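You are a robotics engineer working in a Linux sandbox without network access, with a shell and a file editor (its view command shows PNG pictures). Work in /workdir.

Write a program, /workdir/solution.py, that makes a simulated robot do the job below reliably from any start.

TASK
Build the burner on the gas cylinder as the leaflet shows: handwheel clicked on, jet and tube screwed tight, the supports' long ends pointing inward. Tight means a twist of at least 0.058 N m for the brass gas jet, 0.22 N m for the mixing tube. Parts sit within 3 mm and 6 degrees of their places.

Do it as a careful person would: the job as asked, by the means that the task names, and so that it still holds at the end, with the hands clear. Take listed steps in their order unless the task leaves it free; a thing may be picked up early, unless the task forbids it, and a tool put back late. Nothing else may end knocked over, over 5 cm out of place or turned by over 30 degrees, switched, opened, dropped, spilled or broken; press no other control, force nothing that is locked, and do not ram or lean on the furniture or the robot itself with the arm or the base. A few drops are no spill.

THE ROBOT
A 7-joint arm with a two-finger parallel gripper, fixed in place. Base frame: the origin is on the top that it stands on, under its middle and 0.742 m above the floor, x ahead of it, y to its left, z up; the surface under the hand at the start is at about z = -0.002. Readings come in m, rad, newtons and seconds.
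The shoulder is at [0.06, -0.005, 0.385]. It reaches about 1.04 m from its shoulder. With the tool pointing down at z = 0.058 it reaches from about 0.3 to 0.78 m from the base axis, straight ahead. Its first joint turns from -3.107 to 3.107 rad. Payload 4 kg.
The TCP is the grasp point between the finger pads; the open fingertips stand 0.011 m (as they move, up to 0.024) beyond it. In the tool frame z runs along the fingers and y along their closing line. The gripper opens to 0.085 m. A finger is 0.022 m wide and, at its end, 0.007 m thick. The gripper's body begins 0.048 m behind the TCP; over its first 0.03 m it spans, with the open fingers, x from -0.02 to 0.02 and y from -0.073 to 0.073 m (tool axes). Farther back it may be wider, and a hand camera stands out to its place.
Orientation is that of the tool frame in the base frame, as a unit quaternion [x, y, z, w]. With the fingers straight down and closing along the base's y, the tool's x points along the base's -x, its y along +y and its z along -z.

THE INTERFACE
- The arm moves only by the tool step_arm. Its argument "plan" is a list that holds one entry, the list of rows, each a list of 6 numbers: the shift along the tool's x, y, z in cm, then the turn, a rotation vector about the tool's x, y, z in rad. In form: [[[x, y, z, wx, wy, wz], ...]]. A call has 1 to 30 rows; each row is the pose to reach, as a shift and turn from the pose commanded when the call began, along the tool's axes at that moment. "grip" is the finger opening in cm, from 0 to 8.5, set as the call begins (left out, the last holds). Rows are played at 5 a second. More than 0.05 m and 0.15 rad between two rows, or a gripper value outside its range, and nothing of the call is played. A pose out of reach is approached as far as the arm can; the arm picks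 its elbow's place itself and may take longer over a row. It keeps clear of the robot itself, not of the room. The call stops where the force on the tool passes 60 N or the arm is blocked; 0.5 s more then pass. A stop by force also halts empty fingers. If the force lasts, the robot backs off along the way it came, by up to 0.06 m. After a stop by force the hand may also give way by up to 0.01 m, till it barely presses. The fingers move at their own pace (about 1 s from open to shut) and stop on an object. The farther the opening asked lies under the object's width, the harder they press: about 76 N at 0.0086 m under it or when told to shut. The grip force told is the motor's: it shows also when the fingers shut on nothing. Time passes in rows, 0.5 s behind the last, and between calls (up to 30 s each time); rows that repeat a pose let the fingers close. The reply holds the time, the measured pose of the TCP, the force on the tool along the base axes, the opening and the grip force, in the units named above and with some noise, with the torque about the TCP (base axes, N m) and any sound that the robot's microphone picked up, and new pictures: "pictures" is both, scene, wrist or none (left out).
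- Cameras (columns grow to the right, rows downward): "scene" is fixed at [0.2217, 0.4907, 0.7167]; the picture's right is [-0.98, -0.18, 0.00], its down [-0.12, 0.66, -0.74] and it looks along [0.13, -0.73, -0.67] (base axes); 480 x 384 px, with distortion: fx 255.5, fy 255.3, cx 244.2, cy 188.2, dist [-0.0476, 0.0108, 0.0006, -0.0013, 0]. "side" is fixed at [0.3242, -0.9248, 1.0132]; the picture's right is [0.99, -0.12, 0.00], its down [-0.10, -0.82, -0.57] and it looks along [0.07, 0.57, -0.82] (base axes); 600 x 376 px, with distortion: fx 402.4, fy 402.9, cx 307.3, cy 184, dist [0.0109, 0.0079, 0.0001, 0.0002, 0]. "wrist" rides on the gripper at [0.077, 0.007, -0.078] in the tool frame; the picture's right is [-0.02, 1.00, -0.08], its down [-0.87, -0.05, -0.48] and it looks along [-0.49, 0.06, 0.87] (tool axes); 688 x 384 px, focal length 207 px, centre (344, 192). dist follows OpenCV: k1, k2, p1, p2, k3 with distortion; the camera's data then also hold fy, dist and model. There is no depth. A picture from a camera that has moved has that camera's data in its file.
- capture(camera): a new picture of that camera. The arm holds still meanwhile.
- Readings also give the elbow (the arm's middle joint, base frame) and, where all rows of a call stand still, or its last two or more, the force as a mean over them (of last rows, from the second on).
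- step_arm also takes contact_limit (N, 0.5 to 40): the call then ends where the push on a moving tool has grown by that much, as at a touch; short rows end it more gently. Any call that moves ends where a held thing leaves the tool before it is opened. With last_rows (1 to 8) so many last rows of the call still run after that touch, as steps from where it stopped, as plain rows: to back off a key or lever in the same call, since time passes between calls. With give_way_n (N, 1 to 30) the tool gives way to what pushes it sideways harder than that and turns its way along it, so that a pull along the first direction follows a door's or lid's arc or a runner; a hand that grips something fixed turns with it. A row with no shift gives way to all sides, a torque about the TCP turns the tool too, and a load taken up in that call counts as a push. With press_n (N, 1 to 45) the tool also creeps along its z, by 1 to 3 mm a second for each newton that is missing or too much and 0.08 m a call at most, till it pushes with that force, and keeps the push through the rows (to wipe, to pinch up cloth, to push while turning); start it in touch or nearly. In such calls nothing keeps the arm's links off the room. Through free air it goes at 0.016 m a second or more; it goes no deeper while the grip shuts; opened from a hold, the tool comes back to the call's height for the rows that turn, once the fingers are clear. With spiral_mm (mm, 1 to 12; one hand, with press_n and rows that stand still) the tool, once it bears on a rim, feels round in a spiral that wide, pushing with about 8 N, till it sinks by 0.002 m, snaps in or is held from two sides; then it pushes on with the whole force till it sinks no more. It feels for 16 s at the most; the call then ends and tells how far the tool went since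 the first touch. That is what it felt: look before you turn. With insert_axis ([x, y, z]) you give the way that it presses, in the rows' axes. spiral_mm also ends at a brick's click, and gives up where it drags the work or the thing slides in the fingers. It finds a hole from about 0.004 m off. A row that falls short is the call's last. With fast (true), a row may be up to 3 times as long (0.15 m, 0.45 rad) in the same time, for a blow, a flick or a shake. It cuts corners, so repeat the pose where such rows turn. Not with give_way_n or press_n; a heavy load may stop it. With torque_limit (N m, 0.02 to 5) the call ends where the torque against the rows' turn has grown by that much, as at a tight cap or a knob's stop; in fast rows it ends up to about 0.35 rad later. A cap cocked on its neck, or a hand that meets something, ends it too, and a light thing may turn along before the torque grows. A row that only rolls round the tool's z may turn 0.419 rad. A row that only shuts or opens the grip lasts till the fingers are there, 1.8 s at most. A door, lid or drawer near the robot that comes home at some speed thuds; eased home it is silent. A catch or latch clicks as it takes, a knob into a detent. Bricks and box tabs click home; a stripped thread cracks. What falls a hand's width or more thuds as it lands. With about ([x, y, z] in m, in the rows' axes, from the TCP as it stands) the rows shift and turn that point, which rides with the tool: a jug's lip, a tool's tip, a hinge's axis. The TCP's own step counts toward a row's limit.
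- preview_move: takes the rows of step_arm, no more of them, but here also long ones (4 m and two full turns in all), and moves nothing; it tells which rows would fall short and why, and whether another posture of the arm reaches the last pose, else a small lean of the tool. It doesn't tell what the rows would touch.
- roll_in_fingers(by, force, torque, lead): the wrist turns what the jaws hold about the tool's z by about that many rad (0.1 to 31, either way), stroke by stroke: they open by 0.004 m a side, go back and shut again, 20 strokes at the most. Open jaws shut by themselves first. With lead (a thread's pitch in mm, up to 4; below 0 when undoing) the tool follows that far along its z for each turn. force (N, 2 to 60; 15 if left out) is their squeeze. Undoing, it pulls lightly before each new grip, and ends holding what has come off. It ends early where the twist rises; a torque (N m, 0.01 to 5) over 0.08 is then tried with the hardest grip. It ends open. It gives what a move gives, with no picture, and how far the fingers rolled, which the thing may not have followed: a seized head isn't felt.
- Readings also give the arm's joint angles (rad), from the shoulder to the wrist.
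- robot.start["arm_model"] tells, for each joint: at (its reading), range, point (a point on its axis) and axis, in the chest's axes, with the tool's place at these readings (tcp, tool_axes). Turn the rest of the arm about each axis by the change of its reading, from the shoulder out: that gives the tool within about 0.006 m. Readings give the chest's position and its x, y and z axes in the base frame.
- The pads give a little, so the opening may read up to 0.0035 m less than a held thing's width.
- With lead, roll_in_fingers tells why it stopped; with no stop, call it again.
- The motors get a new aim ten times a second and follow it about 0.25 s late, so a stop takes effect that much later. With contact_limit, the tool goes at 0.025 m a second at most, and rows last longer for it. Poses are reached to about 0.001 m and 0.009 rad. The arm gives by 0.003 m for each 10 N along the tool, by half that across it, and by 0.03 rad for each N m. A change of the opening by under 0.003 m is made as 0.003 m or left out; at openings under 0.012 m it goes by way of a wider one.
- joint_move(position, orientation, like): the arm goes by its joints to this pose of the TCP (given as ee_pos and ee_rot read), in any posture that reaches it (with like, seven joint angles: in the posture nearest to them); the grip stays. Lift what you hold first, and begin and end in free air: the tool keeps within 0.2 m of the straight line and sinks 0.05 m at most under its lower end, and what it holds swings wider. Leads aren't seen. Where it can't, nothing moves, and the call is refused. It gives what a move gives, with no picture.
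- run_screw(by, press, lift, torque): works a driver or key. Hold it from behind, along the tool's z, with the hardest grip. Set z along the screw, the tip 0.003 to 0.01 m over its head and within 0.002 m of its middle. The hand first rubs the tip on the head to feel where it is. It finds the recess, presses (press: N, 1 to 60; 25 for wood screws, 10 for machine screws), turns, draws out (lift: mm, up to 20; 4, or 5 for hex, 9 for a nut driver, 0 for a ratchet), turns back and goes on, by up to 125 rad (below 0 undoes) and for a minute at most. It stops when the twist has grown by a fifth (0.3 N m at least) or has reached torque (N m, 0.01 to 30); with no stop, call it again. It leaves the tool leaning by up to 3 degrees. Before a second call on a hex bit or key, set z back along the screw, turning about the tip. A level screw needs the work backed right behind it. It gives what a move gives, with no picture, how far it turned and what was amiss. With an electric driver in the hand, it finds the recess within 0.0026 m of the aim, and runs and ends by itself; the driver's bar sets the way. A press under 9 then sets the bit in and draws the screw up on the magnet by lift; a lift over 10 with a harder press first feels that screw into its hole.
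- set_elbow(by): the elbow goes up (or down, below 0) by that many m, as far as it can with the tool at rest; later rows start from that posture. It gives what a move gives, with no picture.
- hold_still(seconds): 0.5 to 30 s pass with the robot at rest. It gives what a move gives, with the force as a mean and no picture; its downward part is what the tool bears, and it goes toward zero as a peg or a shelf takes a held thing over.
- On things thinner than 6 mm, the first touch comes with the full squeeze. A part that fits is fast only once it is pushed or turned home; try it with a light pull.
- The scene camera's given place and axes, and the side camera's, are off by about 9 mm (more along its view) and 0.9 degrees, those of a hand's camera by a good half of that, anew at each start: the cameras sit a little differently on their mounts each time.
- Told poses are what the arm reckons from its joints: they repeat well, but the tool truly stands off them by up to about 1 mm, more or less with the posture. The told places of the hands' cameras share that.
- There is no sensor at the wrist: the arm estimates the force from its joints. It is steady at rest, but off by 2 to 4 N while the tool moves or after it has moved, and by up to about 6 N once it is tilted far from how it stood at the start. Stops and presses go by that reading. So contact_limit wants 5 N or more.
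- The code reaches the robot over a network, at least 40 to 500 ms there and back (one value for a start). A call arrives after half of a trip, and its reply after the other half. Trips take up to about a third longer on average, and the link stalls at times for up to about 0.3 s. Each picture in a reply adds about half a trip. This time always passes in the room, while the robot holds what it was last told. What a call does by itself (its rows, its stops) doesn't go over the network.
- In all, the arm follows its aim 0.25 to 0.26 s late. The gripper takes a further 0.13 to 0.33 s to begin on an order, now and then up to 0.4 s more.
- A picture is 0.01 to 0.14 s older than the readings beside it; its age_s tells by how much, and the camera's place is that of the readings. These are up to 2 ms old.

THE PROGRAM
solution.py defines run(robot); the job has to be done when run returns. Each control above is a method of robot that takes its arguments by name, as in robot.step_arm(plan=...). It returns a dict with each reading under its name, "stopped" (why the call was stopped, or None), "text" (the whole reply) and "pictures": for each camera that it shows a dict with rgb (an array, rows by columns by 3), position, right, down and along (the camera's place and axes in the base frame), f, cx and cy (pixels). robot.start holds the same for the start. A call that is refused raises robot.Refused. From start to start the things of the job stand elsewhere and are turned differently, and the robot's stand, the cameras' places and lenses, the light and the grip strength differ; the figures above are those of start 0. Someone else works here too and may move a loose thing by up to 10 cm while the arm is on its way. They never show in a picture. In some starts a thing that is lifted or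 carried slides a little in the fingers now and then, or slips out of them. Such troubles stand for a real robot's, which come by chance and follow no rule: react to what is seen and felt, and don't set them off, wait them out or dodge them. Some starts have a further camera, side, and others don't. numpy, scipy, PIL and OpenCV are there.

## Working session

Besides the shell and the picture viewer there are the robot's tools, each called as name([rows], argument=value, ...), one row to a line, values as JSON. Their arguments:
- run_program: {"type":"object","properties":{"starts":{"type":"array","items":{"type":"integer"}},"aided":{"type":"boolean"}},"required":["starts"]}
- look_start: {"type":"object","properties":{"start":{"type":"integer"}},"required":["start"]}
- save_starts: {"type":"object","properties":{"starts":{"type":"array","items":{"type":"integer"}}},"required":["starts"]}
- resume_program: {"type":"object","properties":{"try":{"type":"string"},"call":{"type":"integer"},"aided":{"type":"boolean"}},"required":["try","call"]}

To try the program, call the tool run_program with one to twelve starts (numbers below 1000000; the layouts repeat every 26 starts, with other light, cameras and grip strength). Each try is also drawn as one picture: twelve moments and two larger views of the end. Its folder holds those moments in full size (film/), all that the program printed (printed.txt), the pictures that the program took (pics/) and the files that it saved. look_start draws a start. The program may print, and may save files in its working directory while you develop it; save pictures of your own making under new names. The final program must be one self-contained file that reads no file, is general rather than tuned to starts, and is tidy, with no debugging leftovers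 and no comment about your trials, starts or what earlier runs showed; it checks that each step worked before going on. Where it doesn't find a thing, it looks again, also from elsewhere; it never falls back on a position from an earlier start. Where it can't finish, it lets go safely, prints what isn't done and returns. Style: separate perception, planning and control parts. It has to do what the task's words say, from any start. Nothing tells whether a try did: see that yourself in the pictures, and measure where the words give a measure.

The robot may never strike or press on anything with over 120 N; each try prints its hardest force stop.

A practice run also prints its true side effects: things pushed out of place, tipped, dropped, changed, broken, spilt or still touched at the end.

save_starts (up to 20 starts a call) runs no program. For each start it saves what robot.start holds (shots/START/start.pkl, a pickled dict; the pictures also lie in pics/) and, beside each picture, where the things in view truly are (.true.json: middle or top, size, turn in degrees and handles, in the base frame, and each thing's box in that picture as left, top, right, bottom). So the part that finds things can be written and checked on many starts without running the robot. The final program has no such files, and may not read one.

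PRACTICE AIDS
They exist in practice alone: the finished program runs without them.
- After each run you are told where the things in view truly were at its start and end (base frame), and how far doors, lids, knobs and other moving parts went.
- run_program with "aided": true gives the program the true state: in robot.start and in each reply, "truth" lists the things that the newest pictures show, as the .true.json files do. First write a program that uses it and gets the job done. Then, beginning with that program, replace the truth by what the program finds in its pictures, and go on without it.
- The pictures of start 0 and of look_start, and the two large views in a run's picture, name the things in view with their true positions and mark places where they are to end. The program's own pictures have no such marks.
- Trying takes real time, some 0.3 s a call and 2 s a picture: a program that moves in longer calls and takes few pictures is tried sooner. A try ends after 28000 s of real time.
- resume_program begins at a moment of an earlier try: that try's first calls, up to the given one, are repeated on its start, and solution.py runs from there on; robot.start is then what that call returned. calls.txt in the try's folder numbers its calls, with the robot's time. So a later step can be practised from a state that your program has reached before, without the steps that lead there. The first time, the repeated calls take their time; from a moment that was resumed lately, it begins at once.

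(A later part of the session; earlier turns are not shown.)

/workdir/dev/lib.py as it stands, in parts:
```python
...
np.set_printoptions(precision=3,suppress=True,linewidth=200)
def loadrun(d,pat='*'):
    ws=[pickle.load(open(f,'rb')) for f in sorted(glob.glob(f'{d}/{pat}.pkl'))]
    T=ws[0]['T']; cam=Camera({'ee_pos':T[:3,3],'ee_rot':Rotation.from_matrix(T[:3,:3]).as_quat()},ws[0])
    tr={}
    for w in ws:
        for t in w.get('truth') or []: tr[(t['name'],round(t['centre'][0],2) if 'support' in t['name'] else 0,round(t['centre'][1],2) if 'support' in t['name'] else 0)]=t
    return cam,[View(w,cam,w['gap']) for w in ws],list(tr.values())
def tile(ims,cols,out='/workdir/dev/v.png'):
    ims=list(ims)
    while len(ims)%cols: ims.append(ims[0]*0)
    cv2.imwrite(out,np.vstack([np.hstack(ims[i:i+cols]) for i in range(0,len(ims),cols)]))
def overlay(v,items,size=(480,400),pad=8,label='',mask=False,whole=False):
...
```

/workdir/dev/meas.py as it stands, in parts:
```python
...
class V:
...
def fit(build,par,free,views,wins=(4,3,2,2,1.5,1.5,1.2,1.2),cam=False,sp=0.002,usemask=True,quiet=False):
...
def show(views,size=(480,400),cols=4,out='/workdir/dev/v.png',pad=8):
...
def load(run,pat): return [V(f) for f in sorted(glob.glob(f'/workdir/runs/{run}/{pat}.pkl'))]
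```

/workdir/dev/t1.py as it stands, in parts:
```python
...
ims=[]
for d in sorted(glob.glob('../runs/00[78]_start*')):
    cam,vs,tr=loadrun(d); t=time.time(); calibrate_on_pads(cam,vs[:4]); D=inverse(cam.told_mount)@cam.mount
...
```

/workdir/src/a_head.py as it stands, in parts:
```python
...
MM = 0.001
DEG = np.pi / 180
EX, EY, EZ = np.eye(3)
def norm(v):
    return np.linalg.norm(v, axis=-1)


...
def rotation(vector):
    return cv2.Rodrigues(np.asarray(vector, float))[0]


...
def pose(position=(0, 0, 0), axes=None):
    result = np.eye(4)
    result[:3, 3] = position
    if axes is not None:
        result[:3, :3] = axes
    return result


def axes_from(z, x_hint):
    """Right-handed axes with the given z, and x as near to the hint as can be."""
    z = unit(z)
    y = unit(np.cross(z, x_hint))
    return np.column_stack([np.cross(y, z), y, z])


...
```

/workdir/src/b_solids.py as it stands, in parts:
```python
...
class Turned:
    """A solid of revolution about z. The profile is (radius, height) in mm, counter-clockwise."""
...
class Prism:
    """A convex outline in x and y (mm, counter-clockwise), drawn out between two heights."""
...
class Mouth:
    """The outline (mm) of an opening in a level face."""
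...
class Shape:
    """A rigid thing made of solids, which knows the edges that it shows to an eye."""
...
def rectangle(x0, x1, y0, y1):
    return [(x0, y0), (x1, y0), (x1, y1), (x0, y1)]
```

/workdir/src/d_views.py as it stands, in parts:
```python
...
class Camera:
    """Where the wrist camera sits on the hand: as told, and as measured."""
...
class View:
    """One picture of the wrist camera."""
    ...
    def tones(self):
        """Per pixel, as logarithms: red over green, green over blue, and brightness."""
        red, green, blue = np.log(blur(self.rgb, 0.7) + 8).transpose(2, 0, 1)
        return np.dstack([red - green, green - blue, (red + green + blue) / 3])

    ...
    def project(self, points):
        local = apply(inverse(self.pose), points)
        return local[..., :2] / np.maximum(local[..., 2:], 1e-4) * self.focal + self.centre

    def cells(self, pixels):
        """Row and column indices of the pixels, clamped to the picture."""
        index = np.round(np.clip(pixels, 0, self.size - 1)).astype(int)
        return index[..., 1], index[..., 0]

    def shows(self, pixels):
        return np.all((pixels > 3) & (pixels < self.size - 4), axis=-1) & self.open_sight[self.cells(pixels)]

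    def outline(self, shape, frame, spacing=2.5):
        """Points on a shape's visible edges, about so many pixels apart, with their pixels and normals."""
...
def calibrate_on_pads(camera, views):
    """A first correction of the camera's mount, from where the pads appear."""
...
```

```bash
cd /workdir && ls runs/014_start0/film runs/016_start0/film; sed -n '128,146p' runs/014_start0/calls.txt | tr '\n' ';'; echo; sed -n '128,146p' runs/013_start0/calls.txt | tr '\n' ';'; echo; sed -n '63,80p' runs/016_start0/calls.txt | tr '\n' ';'; echo;  sed -n '63,80p' runs/012_start0/calls.txt | tr '\n' ';'; ls runs/014_start0/pics | head -4
```

```text
runs/014_start0/film:
00_402s.png
01_428s.png
02_428s.png
03_454s.png
04_454s.png
05_481s.png
06_481s.png
07_511s.png
08_511s.png
09_538s.png
10_538s.png
11_549s.png

runs/016_start0/film:
00_192s.png
01_204s.png
02_219s.png
03_231s.png
04_244s.png
05_256s.png
06_401s.png
07_426s.png
08_452s.png
09_483s.png
10_522s.png
11_542s.png
128 446.7 s step_arm;129 448.3 s step_arm;130 449.7 s step_arm;131 449.8 s capture;132 454.0 s joint_move;133 454.8 s step_arm;134 466.6 s step_arm;135 467.4 s step_arm;136 467.5 s capture;137 469.2 s step_arm;138 471.0 s step_arm;139 471.1 s capture;140 474.6 s joint_move;141 475.6 s step_arm;142 476.4 s step_arm;143 476.5 s capture;144 481.2 s step_arm;145 481.3 s capture;146 483.9 s step_arm;
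128 447.6 s step_arm;129 449.2 s step_arm;130 450.4 s step_arm;131 450.5 s capture;132 454.7 s joint_move;133 455.5 s step_arm;134 467.3 s step_arm;135 468.3 s step_arm;136 468.4 s capture;137 470.1 s step_arm;138 472.8 s step_arm;139 472.9 s capture;140 477.0 s joint_move;141 478.2 s step_arm;142 479.0 s step_arm;143 479.1 s capture;144 483.8 s step_arm;145 483.8 s capture;146 486.5 s step_arm;
63 192.8 s step_arm;64 192.9 s capture;65 194.1 s step_arm;66 200.3 s joint_move;67 201.1 s step_arm;68 203.6 s step_arm;69 204.4 s step_arm;70 204.5 s capture;71 206.4 s step_arm;72 207.8 s step_arm;73 207.9 s capture;74 210.5 s joint_move;75 212.2 s step_arm;76 213.0 s step_arm;77 213.1 s capture;78 218.8 s step_arm;79 218.9 s capture;80 220.1 s step_arm;
63 192.8 s step_arm;64 192.9 s capture;65 194.1 s step_arm;66 200.3 s joint_move;67 201.1 s step_arm;68 203.6 s step_arm;69 204.4 s step_arm;70 204.5 s capture;71 206.4 s step_arm;72 209.0 s step_arm;73 209.1 s capture;74 212.4 s joint_move;75 213.4 s step_arm;76 214.2 s step_arm;77 214.3 s capture;78 219.9 s step_arm;79 220.0 s capture;80 222.1 s step_arm;198_wrist.json
198_wrist.png
203_wrist.json
203_wrist.png
```

```bash
cd /workdir
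cat > dev/t2.py <<'EOF'
from lib import *
ims=[]
for d in sorted(glob.glob('../runs/00[78]_start*')):
    cam,vs,tr=loadrun(d); calibrate_on_pads(cam,vs[:2])
    g=np.stack(np.meshgrid(np.arange(-.5,1.3,.006),np.arange(-1.1,1.1,.006),[-.005],indexing='ij'),-1)[:,:,0]
    acc=np.zeros(g.shape); w=np.zeros(g.shape[:2])
    for v in vs[:4]:
        p=v.project(g); ok=v.shows(p); acc+=v.rgb[v.cells(p)]*ok[...,None]; w+=ok
    im=(acc/np.maximum(w,1)[...,None]).astype(np.uint8)[::-1,::-1,::-1].copy(); cv2.putText(im,d[-2:],(3,14),0,0.5,(0,255,255),1); ims.append(im)
tile(ims,6)
EOF
cd dev && python t2.py
```

```text
(no output)
```

View /workdir/dev/v.png

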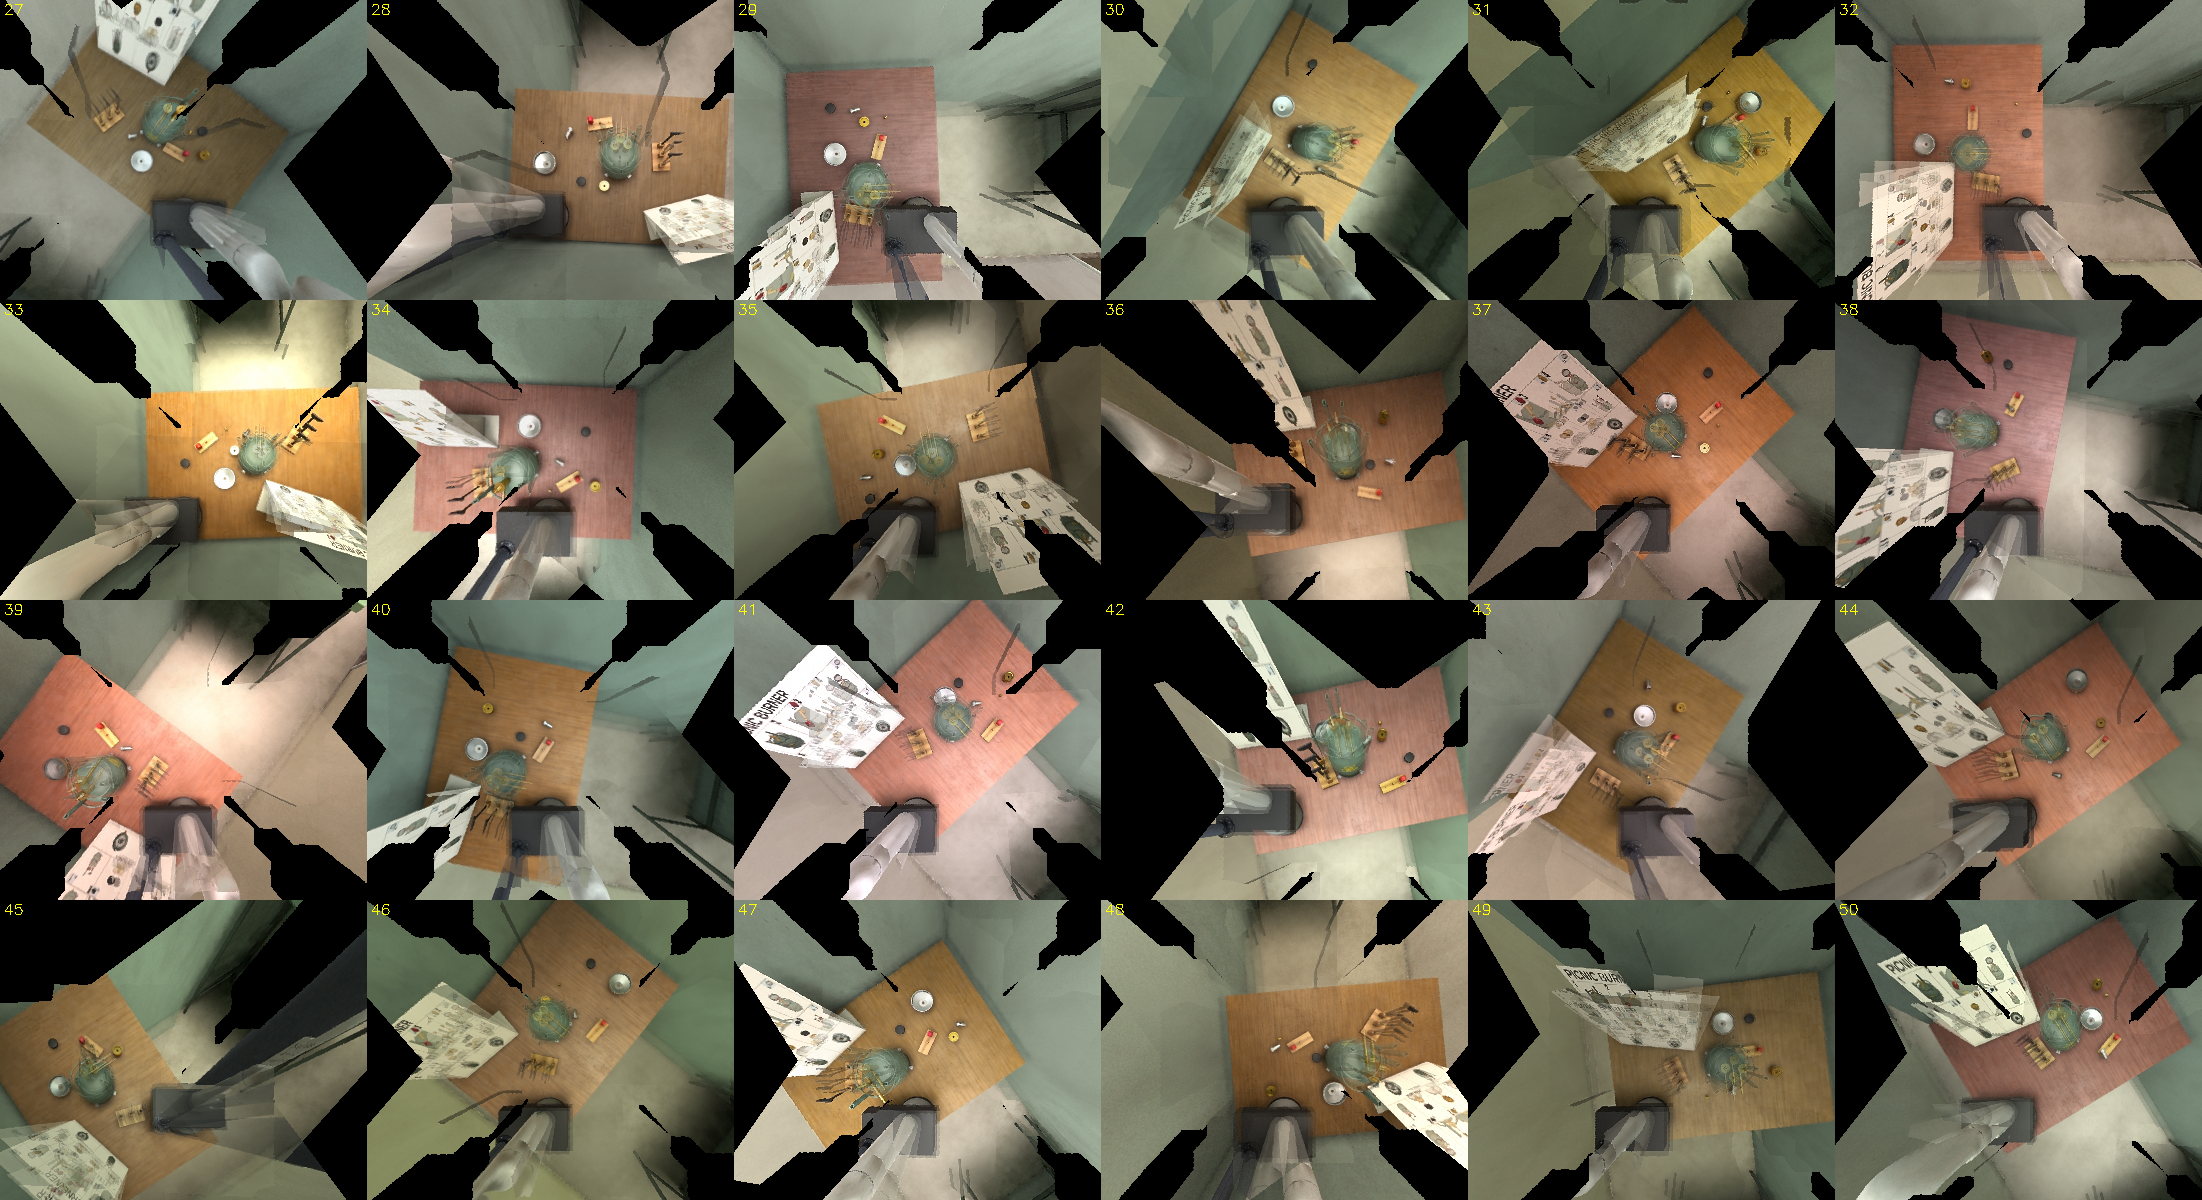

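```bash
cd /workdir && cat > dev/t3.py <<'EOF'
from lib import *
ims=[]
for d in sorted(glob.glob('../runs/00[78]_start*')):
    cam,vs,tr=loadrun(d); calibrate_on_pads(cam,vs[:1])
    t=np.vstack([v.tones[v.open_sight&(v.tones[...,2]>3.6)][::7] for v in vs[:4]])
    Hh=np.histogram2d(t[:,1],t[:,0],bins=(150,150),range=((-.3,1.7),(-.5,1)))[0][::-1]
    im=cv2.applyColorMap(np.clip(np.log1p(Hh)*36,0,255).astype(np.uint8),cv2.COLORMAP_JET); im=cv2.resize(im,(240,240))
    cv2.line(im,(80,0),(80,240),(255,255,255)); cv2.line(im,(0,204),(240,204),(255,255,255))
    cv2.putText(im,d[-2:],(3,14),0,0.5,(0,255,255),1); ims.append(im)
tile(ims,8)
EOF
cd dev && python t3.py; grep -h leaflet survey.txt | cut -c20-90 | awk '{print $4,$5,$6}' | sort | uniq -c | head -30
```

```text
      2 [0.41, 0.188, 0.259]
      1 [0.411, 0.188, 0.26]
      1 [0.433, 0.199, 0.274]
      1 [0.442, 0.203, 0.279]
```

View /workdir/dev/v.png

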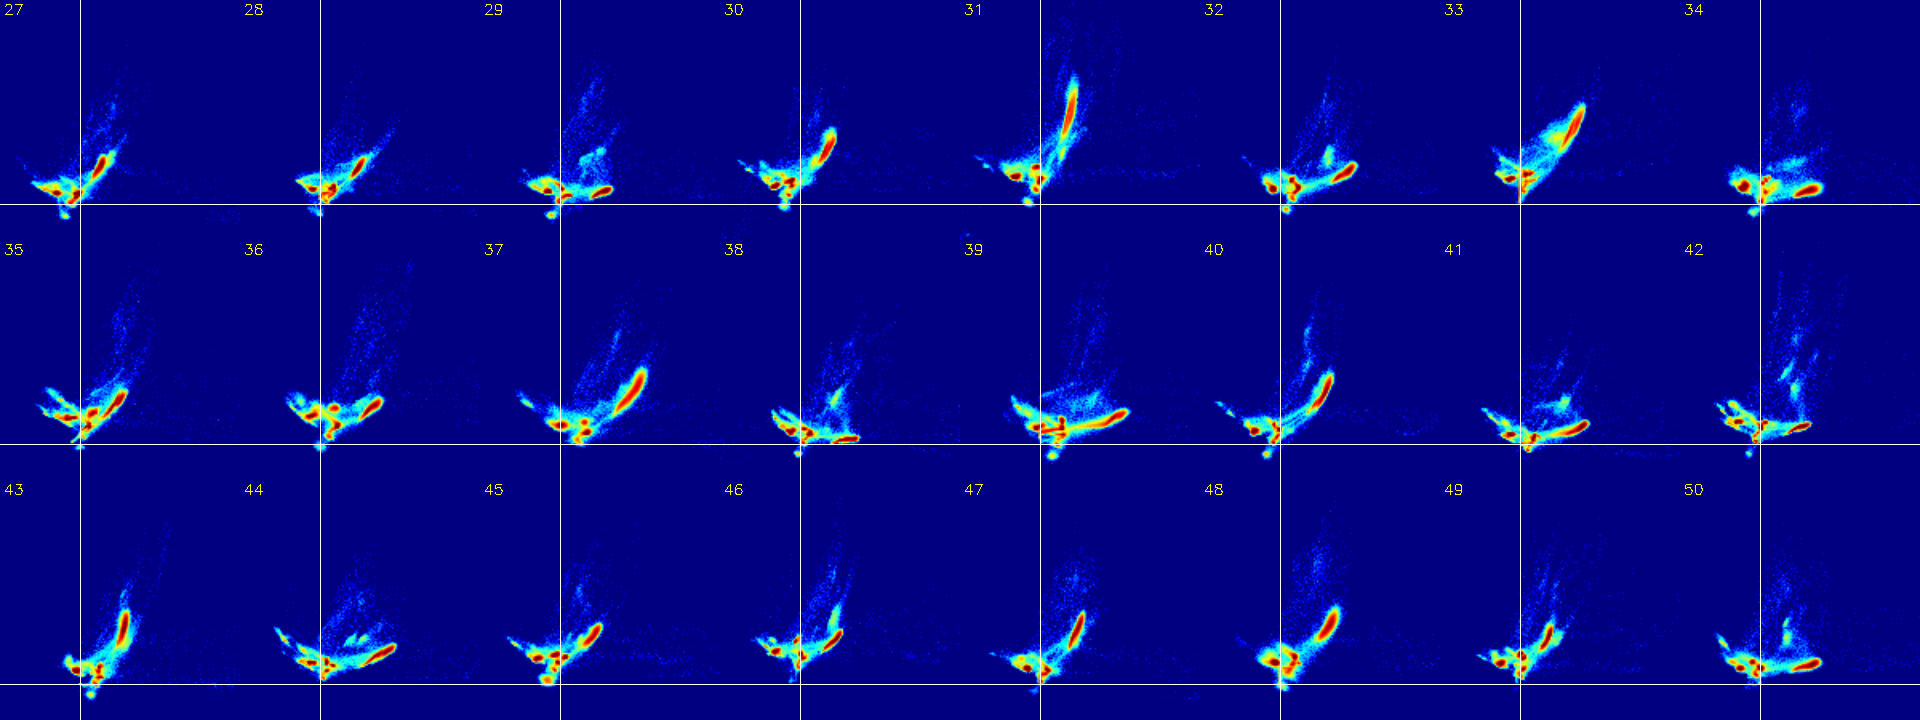

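```bash
cd /workdir && cat > dev/t4.py <<'EOF'
from lib import *
cam,vs,tr=loadrun('../runs/006_start0','0[1-4]*'); cam.mount=cam.told_mount@np.load('corr0.npy')
cam2,vs2,_=loadrun('../runs/013_start0','0[01]*'); cam2.mount=cam.mount
cam3,vs3,_=loadrun('../runs/005_start0'); cam3.mount=cam.mount
cam4,vs4,_=loadrun('../runs/012_start0'); cam4.mount=cam.mount
V0=pose((0.38314,-0.21629,0.1823),rotation(EZ*-145.2*DEG))
L=Shape(Prism([(-94,0),(94,0),(94,259)],-205,205,pose(axes=axes_from(EX,EY))))
LF=pose((.447,.156,-.0018),rotation(EZ*-59*DEG))
BL=Shape(Prism(rectangle(-50.5,50.5,-82,82),0,11.5),*[Prism(rectangle(-7,17,y-9,y+9),11.5,39) for y in(-58,0,58)])
BF=pose((.327,-.072,-.0018),rotation(EZ*-42*DEG))
BD=pose((.305,-.446,-.0018),rotation(EZ*-29*DEG))
al=vs[4:]+vs2+vs3+vs4
def best(s,f,n):
    sc=[v.shows(v.outline(s,f)[1]).mean() for v in al]; o=np.argsort(sc)[::-1]; out=[]
    for i in o:
        if all(norm(al[i].eye-w.eye)>.12 for w in out): out.append(al[i])
    return out[:n]
ims=[overlay(v,[(L,LF)],(480,330)) for v in best(L,LF,4)]+[overlay(v,[(CYLINDER,V0)],(480,330)) for v in best(CYLINDER,V0,4)]+[overlay(v,[(BL,BF)],(480,330)) for v in (vs2[15],vs2[17])]+[overlay(v,[(BOARD,BD)],(480,330)) for v in (vs3[10],vs3[11])]
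tile(ims,4)
EOF
cd dev && python t4.py
```

```text
Traceback (most recent call last):
  File "/workdir/dev/t4.py", line 4, in <module>
    cam3,vs3,_=loadrun('../runs/005_start0'); cam3.mount=cam.mount
               ~~~~~~~^^^^^^^^^^^^^^^^^^^^^^
  File "/workdir/dev/lib.py", line 6, in loadrun
    T=ws[0]['T']; cam=Camera({'ee_pos':T[:3,3],'ee_rot':Rotation.from_matrix(T[:3,:3]).as_quat()},ws[0])
      ~~~~~^^^^^
KeyError: 'T'
```

View /workdir/dev/v.png

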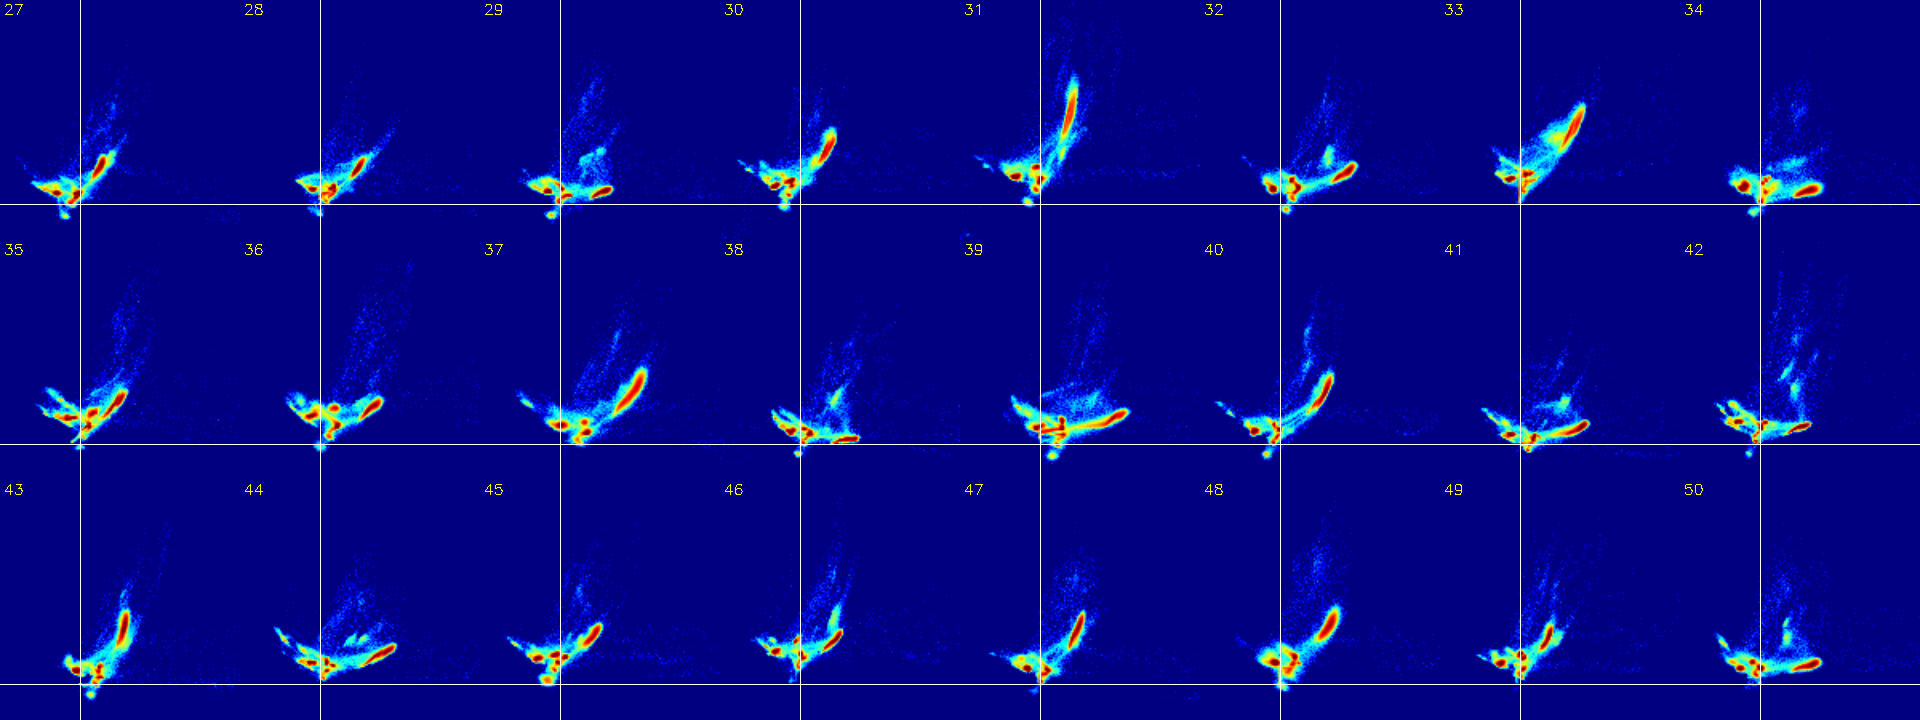

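```bash
cd /workdir/dev && python - <<'EOF'
s=open('lib.py').read()
s=s.replace("def loadrun(d,pat='*'):","def loadrun(d,pat='*',cam=None):").replace("    T=ws[0]['T']; cam=Camera(","    if cam is None: T=ws[0]['T']; cam=Camera(").replace("View(w,cam,w['gap'])","View(w,cam,w['gap'] or .085)")
open('lib.py','w').write(s)
s=open('t4.py').read().replace("loadrun('../runs/005_start0')","loadrun('../runs/005_start0',cam=cam)")
open('t4.py','w').write(s)
EOF
python t4.py
```

```text
(no output)
```

View /workdir/dev/v.png

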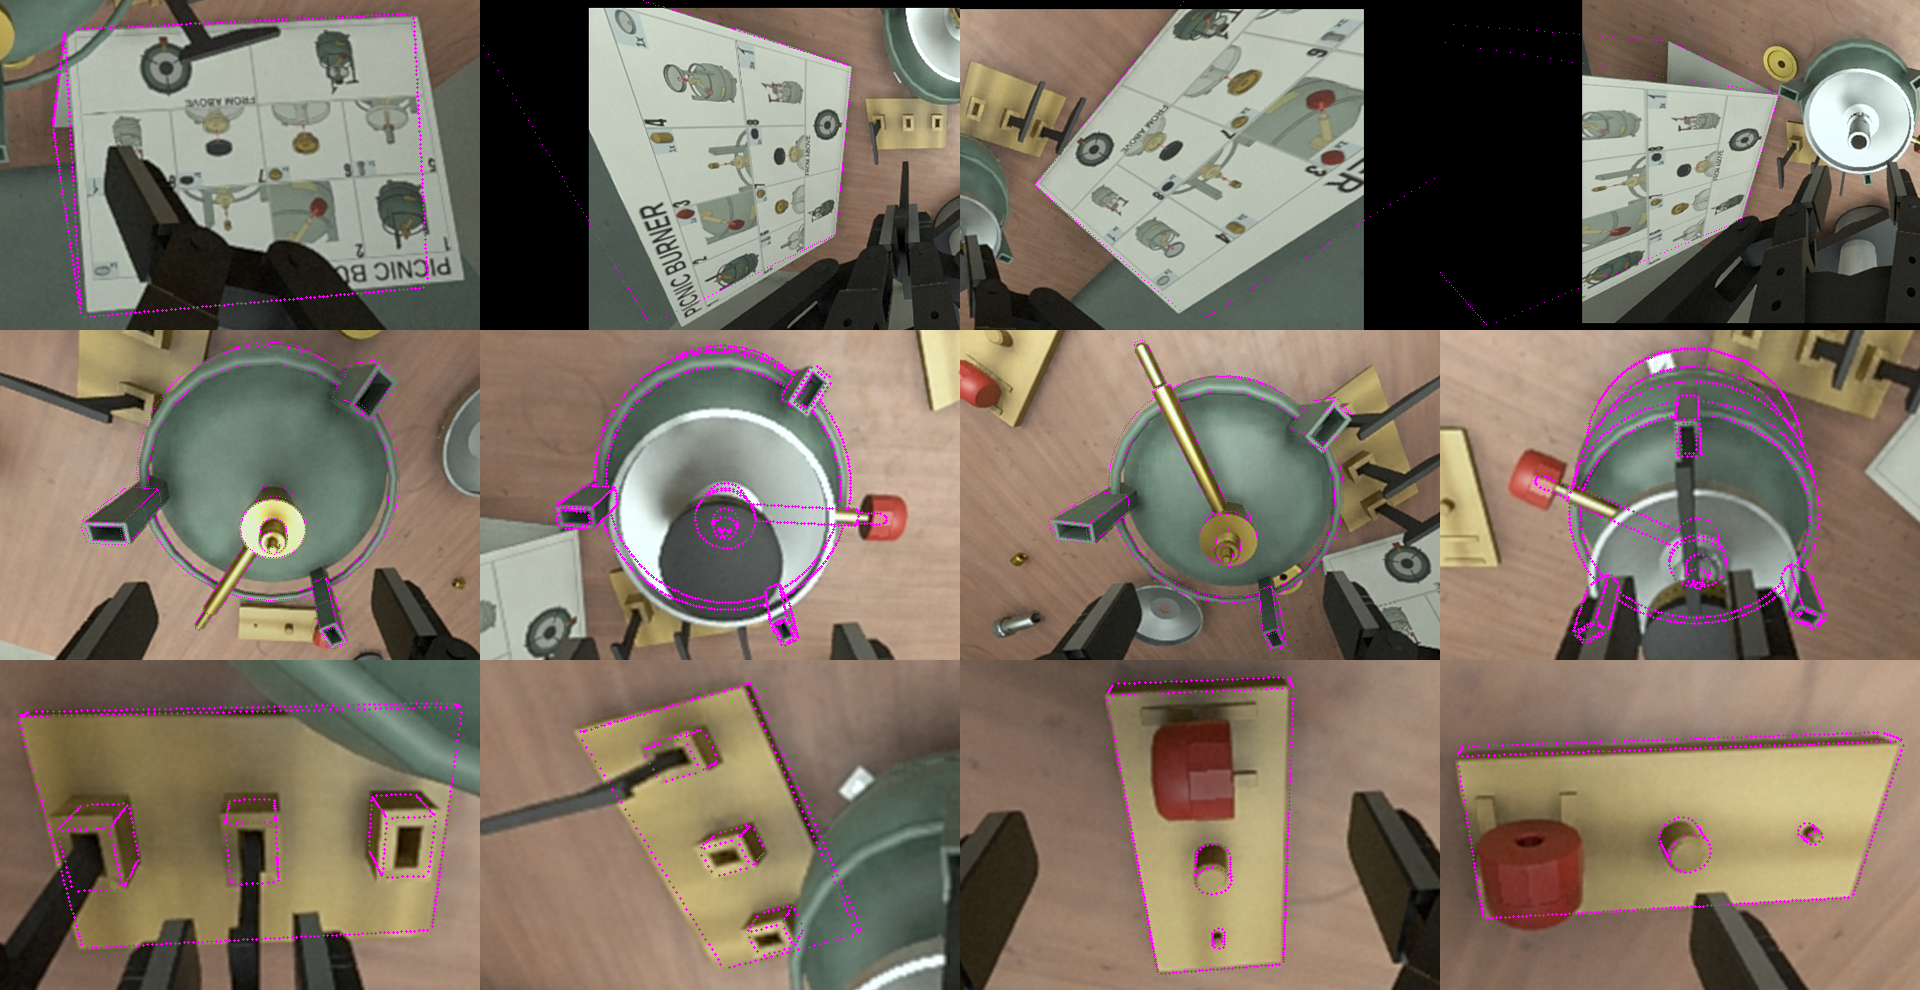

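```bash
cd /workdir/dev && cat > m4.py <<'EOF'
from meas import *
import copy
V.corr=np.load('corr0.npy'); out=[]
st=lambda p: pose(np.array([p['x'],p['y'],-1.8])*MM,rotation(EZ*p['yaw']*DEG))
def do(b,p,vs,sh,fixed=(),sp=0.002,wins=(3,3,2,2,1.5,1.5,1.2,1.2)):
    p=fit(b,p,[k for k in p if k not in fixed],vs,wins=wins,sp=sp); out.extend(copy.copy(vs[i]) for i in sh)
vs=load('013_start0','02[01]*')+load('013_start0','01[579]*')+load('006_start0','*sup')
def blk(p,v):
    s=[Prism(rectangle(-p['a'],p['a'],-p['b'],p['b']),0,p['h'])]
    for y in (-p['s'],0,p['s']): s+=[Prism(rectangle(p['c']-p['u'],p['c']+p['u'],y-p['v'],y+p['v']),p['h'],p['H']),Mouth(rectangle(p['c']-p['mu'],p['c']+p['mu'],y-p['mv'],y+p['mv']),p['H'])]
    return Shape(*s),st(p)
do(blk,dict(x=326,y=-71,yaw=-43,a=50.5,b=82,h=11.5,s=58,c=8,u=13,v=10,H=39,mu=8,mv=4.2),vs[:5],(0,1,3,4))
vs=load('013_start0','0[12]1*')+load('013_start0','01[67]*')+load('012_start0','01[0134]*')+load('006_start0','02[89]*')
def lf(p,v): return Shape(Prism([(-p['d'],0),(p['d'],0),(p['t'],p['h'])],-p['w'],p['w'],pose(axes=axes_from(EX,EY)),plain=(1,))),st(p)
do(lf,dict(x=447,y=156,yaw=-59,d=94,t=56,h=259,w=205),vs,(0,1,2,5),sp=.006,wins=(8,6,4,3,3,2,2))
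V0=pose((0.38314,-0.21629,0.1823),rotation(EZ*-145.2*DEG))
def cy(p,v):
    a=np.linspace(0,1.35,7)
    return Shape(Turned([(0,-184),(p['f'],-184),(p['f'],-170),(p['r'],p['z0'])]+[(p['r']*np.cos(t),p['z1']+p['hd']*np.sin(t)) for t in a]+[(0,p['z1']+p['hd'])],smooth=range(2,12))),V0
vs=load('005_start0','00[6-9]*')+load('006_start0','02[2-7]*')+load('006_start0','03[3-8]*')
do(cy,dict(f=90,r=95,z0=-140,z1=-90,hd=55),vs,range(0,16,2),sp=.004,fixed=('z0','f'),wins=(6,4,3,3,2,2))
show(out,size=(480,300),cols=4,pad=4)
EOF
python m4.py
```

```text
{'x': 326.16, 'y': -71.0, 'yaw': -43.03, 'a': 50.39, 'b': 81.59, 'h': 13.37, 's': 58.14, 'c': 6.91, 'u': 14.57, 'v': 10.63, 'H': 38.45, 'mu': 8.38, 'mv': 4.45} rms [0.3  0.41 0.29 0.32 0.37]
{'x': 445.17, 'y': 158.62, 'yaw': -59.22, 'd': 92.81, 't': 54.59, 'h': 258.13, 'w': 207.72} rms [0.46 0.3  0.39 1.21 0.82 0.82 0.91 0.42 0.26 0.56]
{'r': 96.16, 'z1': -91.61, 'hd': 52.18} rms [1.04 0.77 0.53 0.7  0.37 0.58 0.93 1.32 1.22]
```

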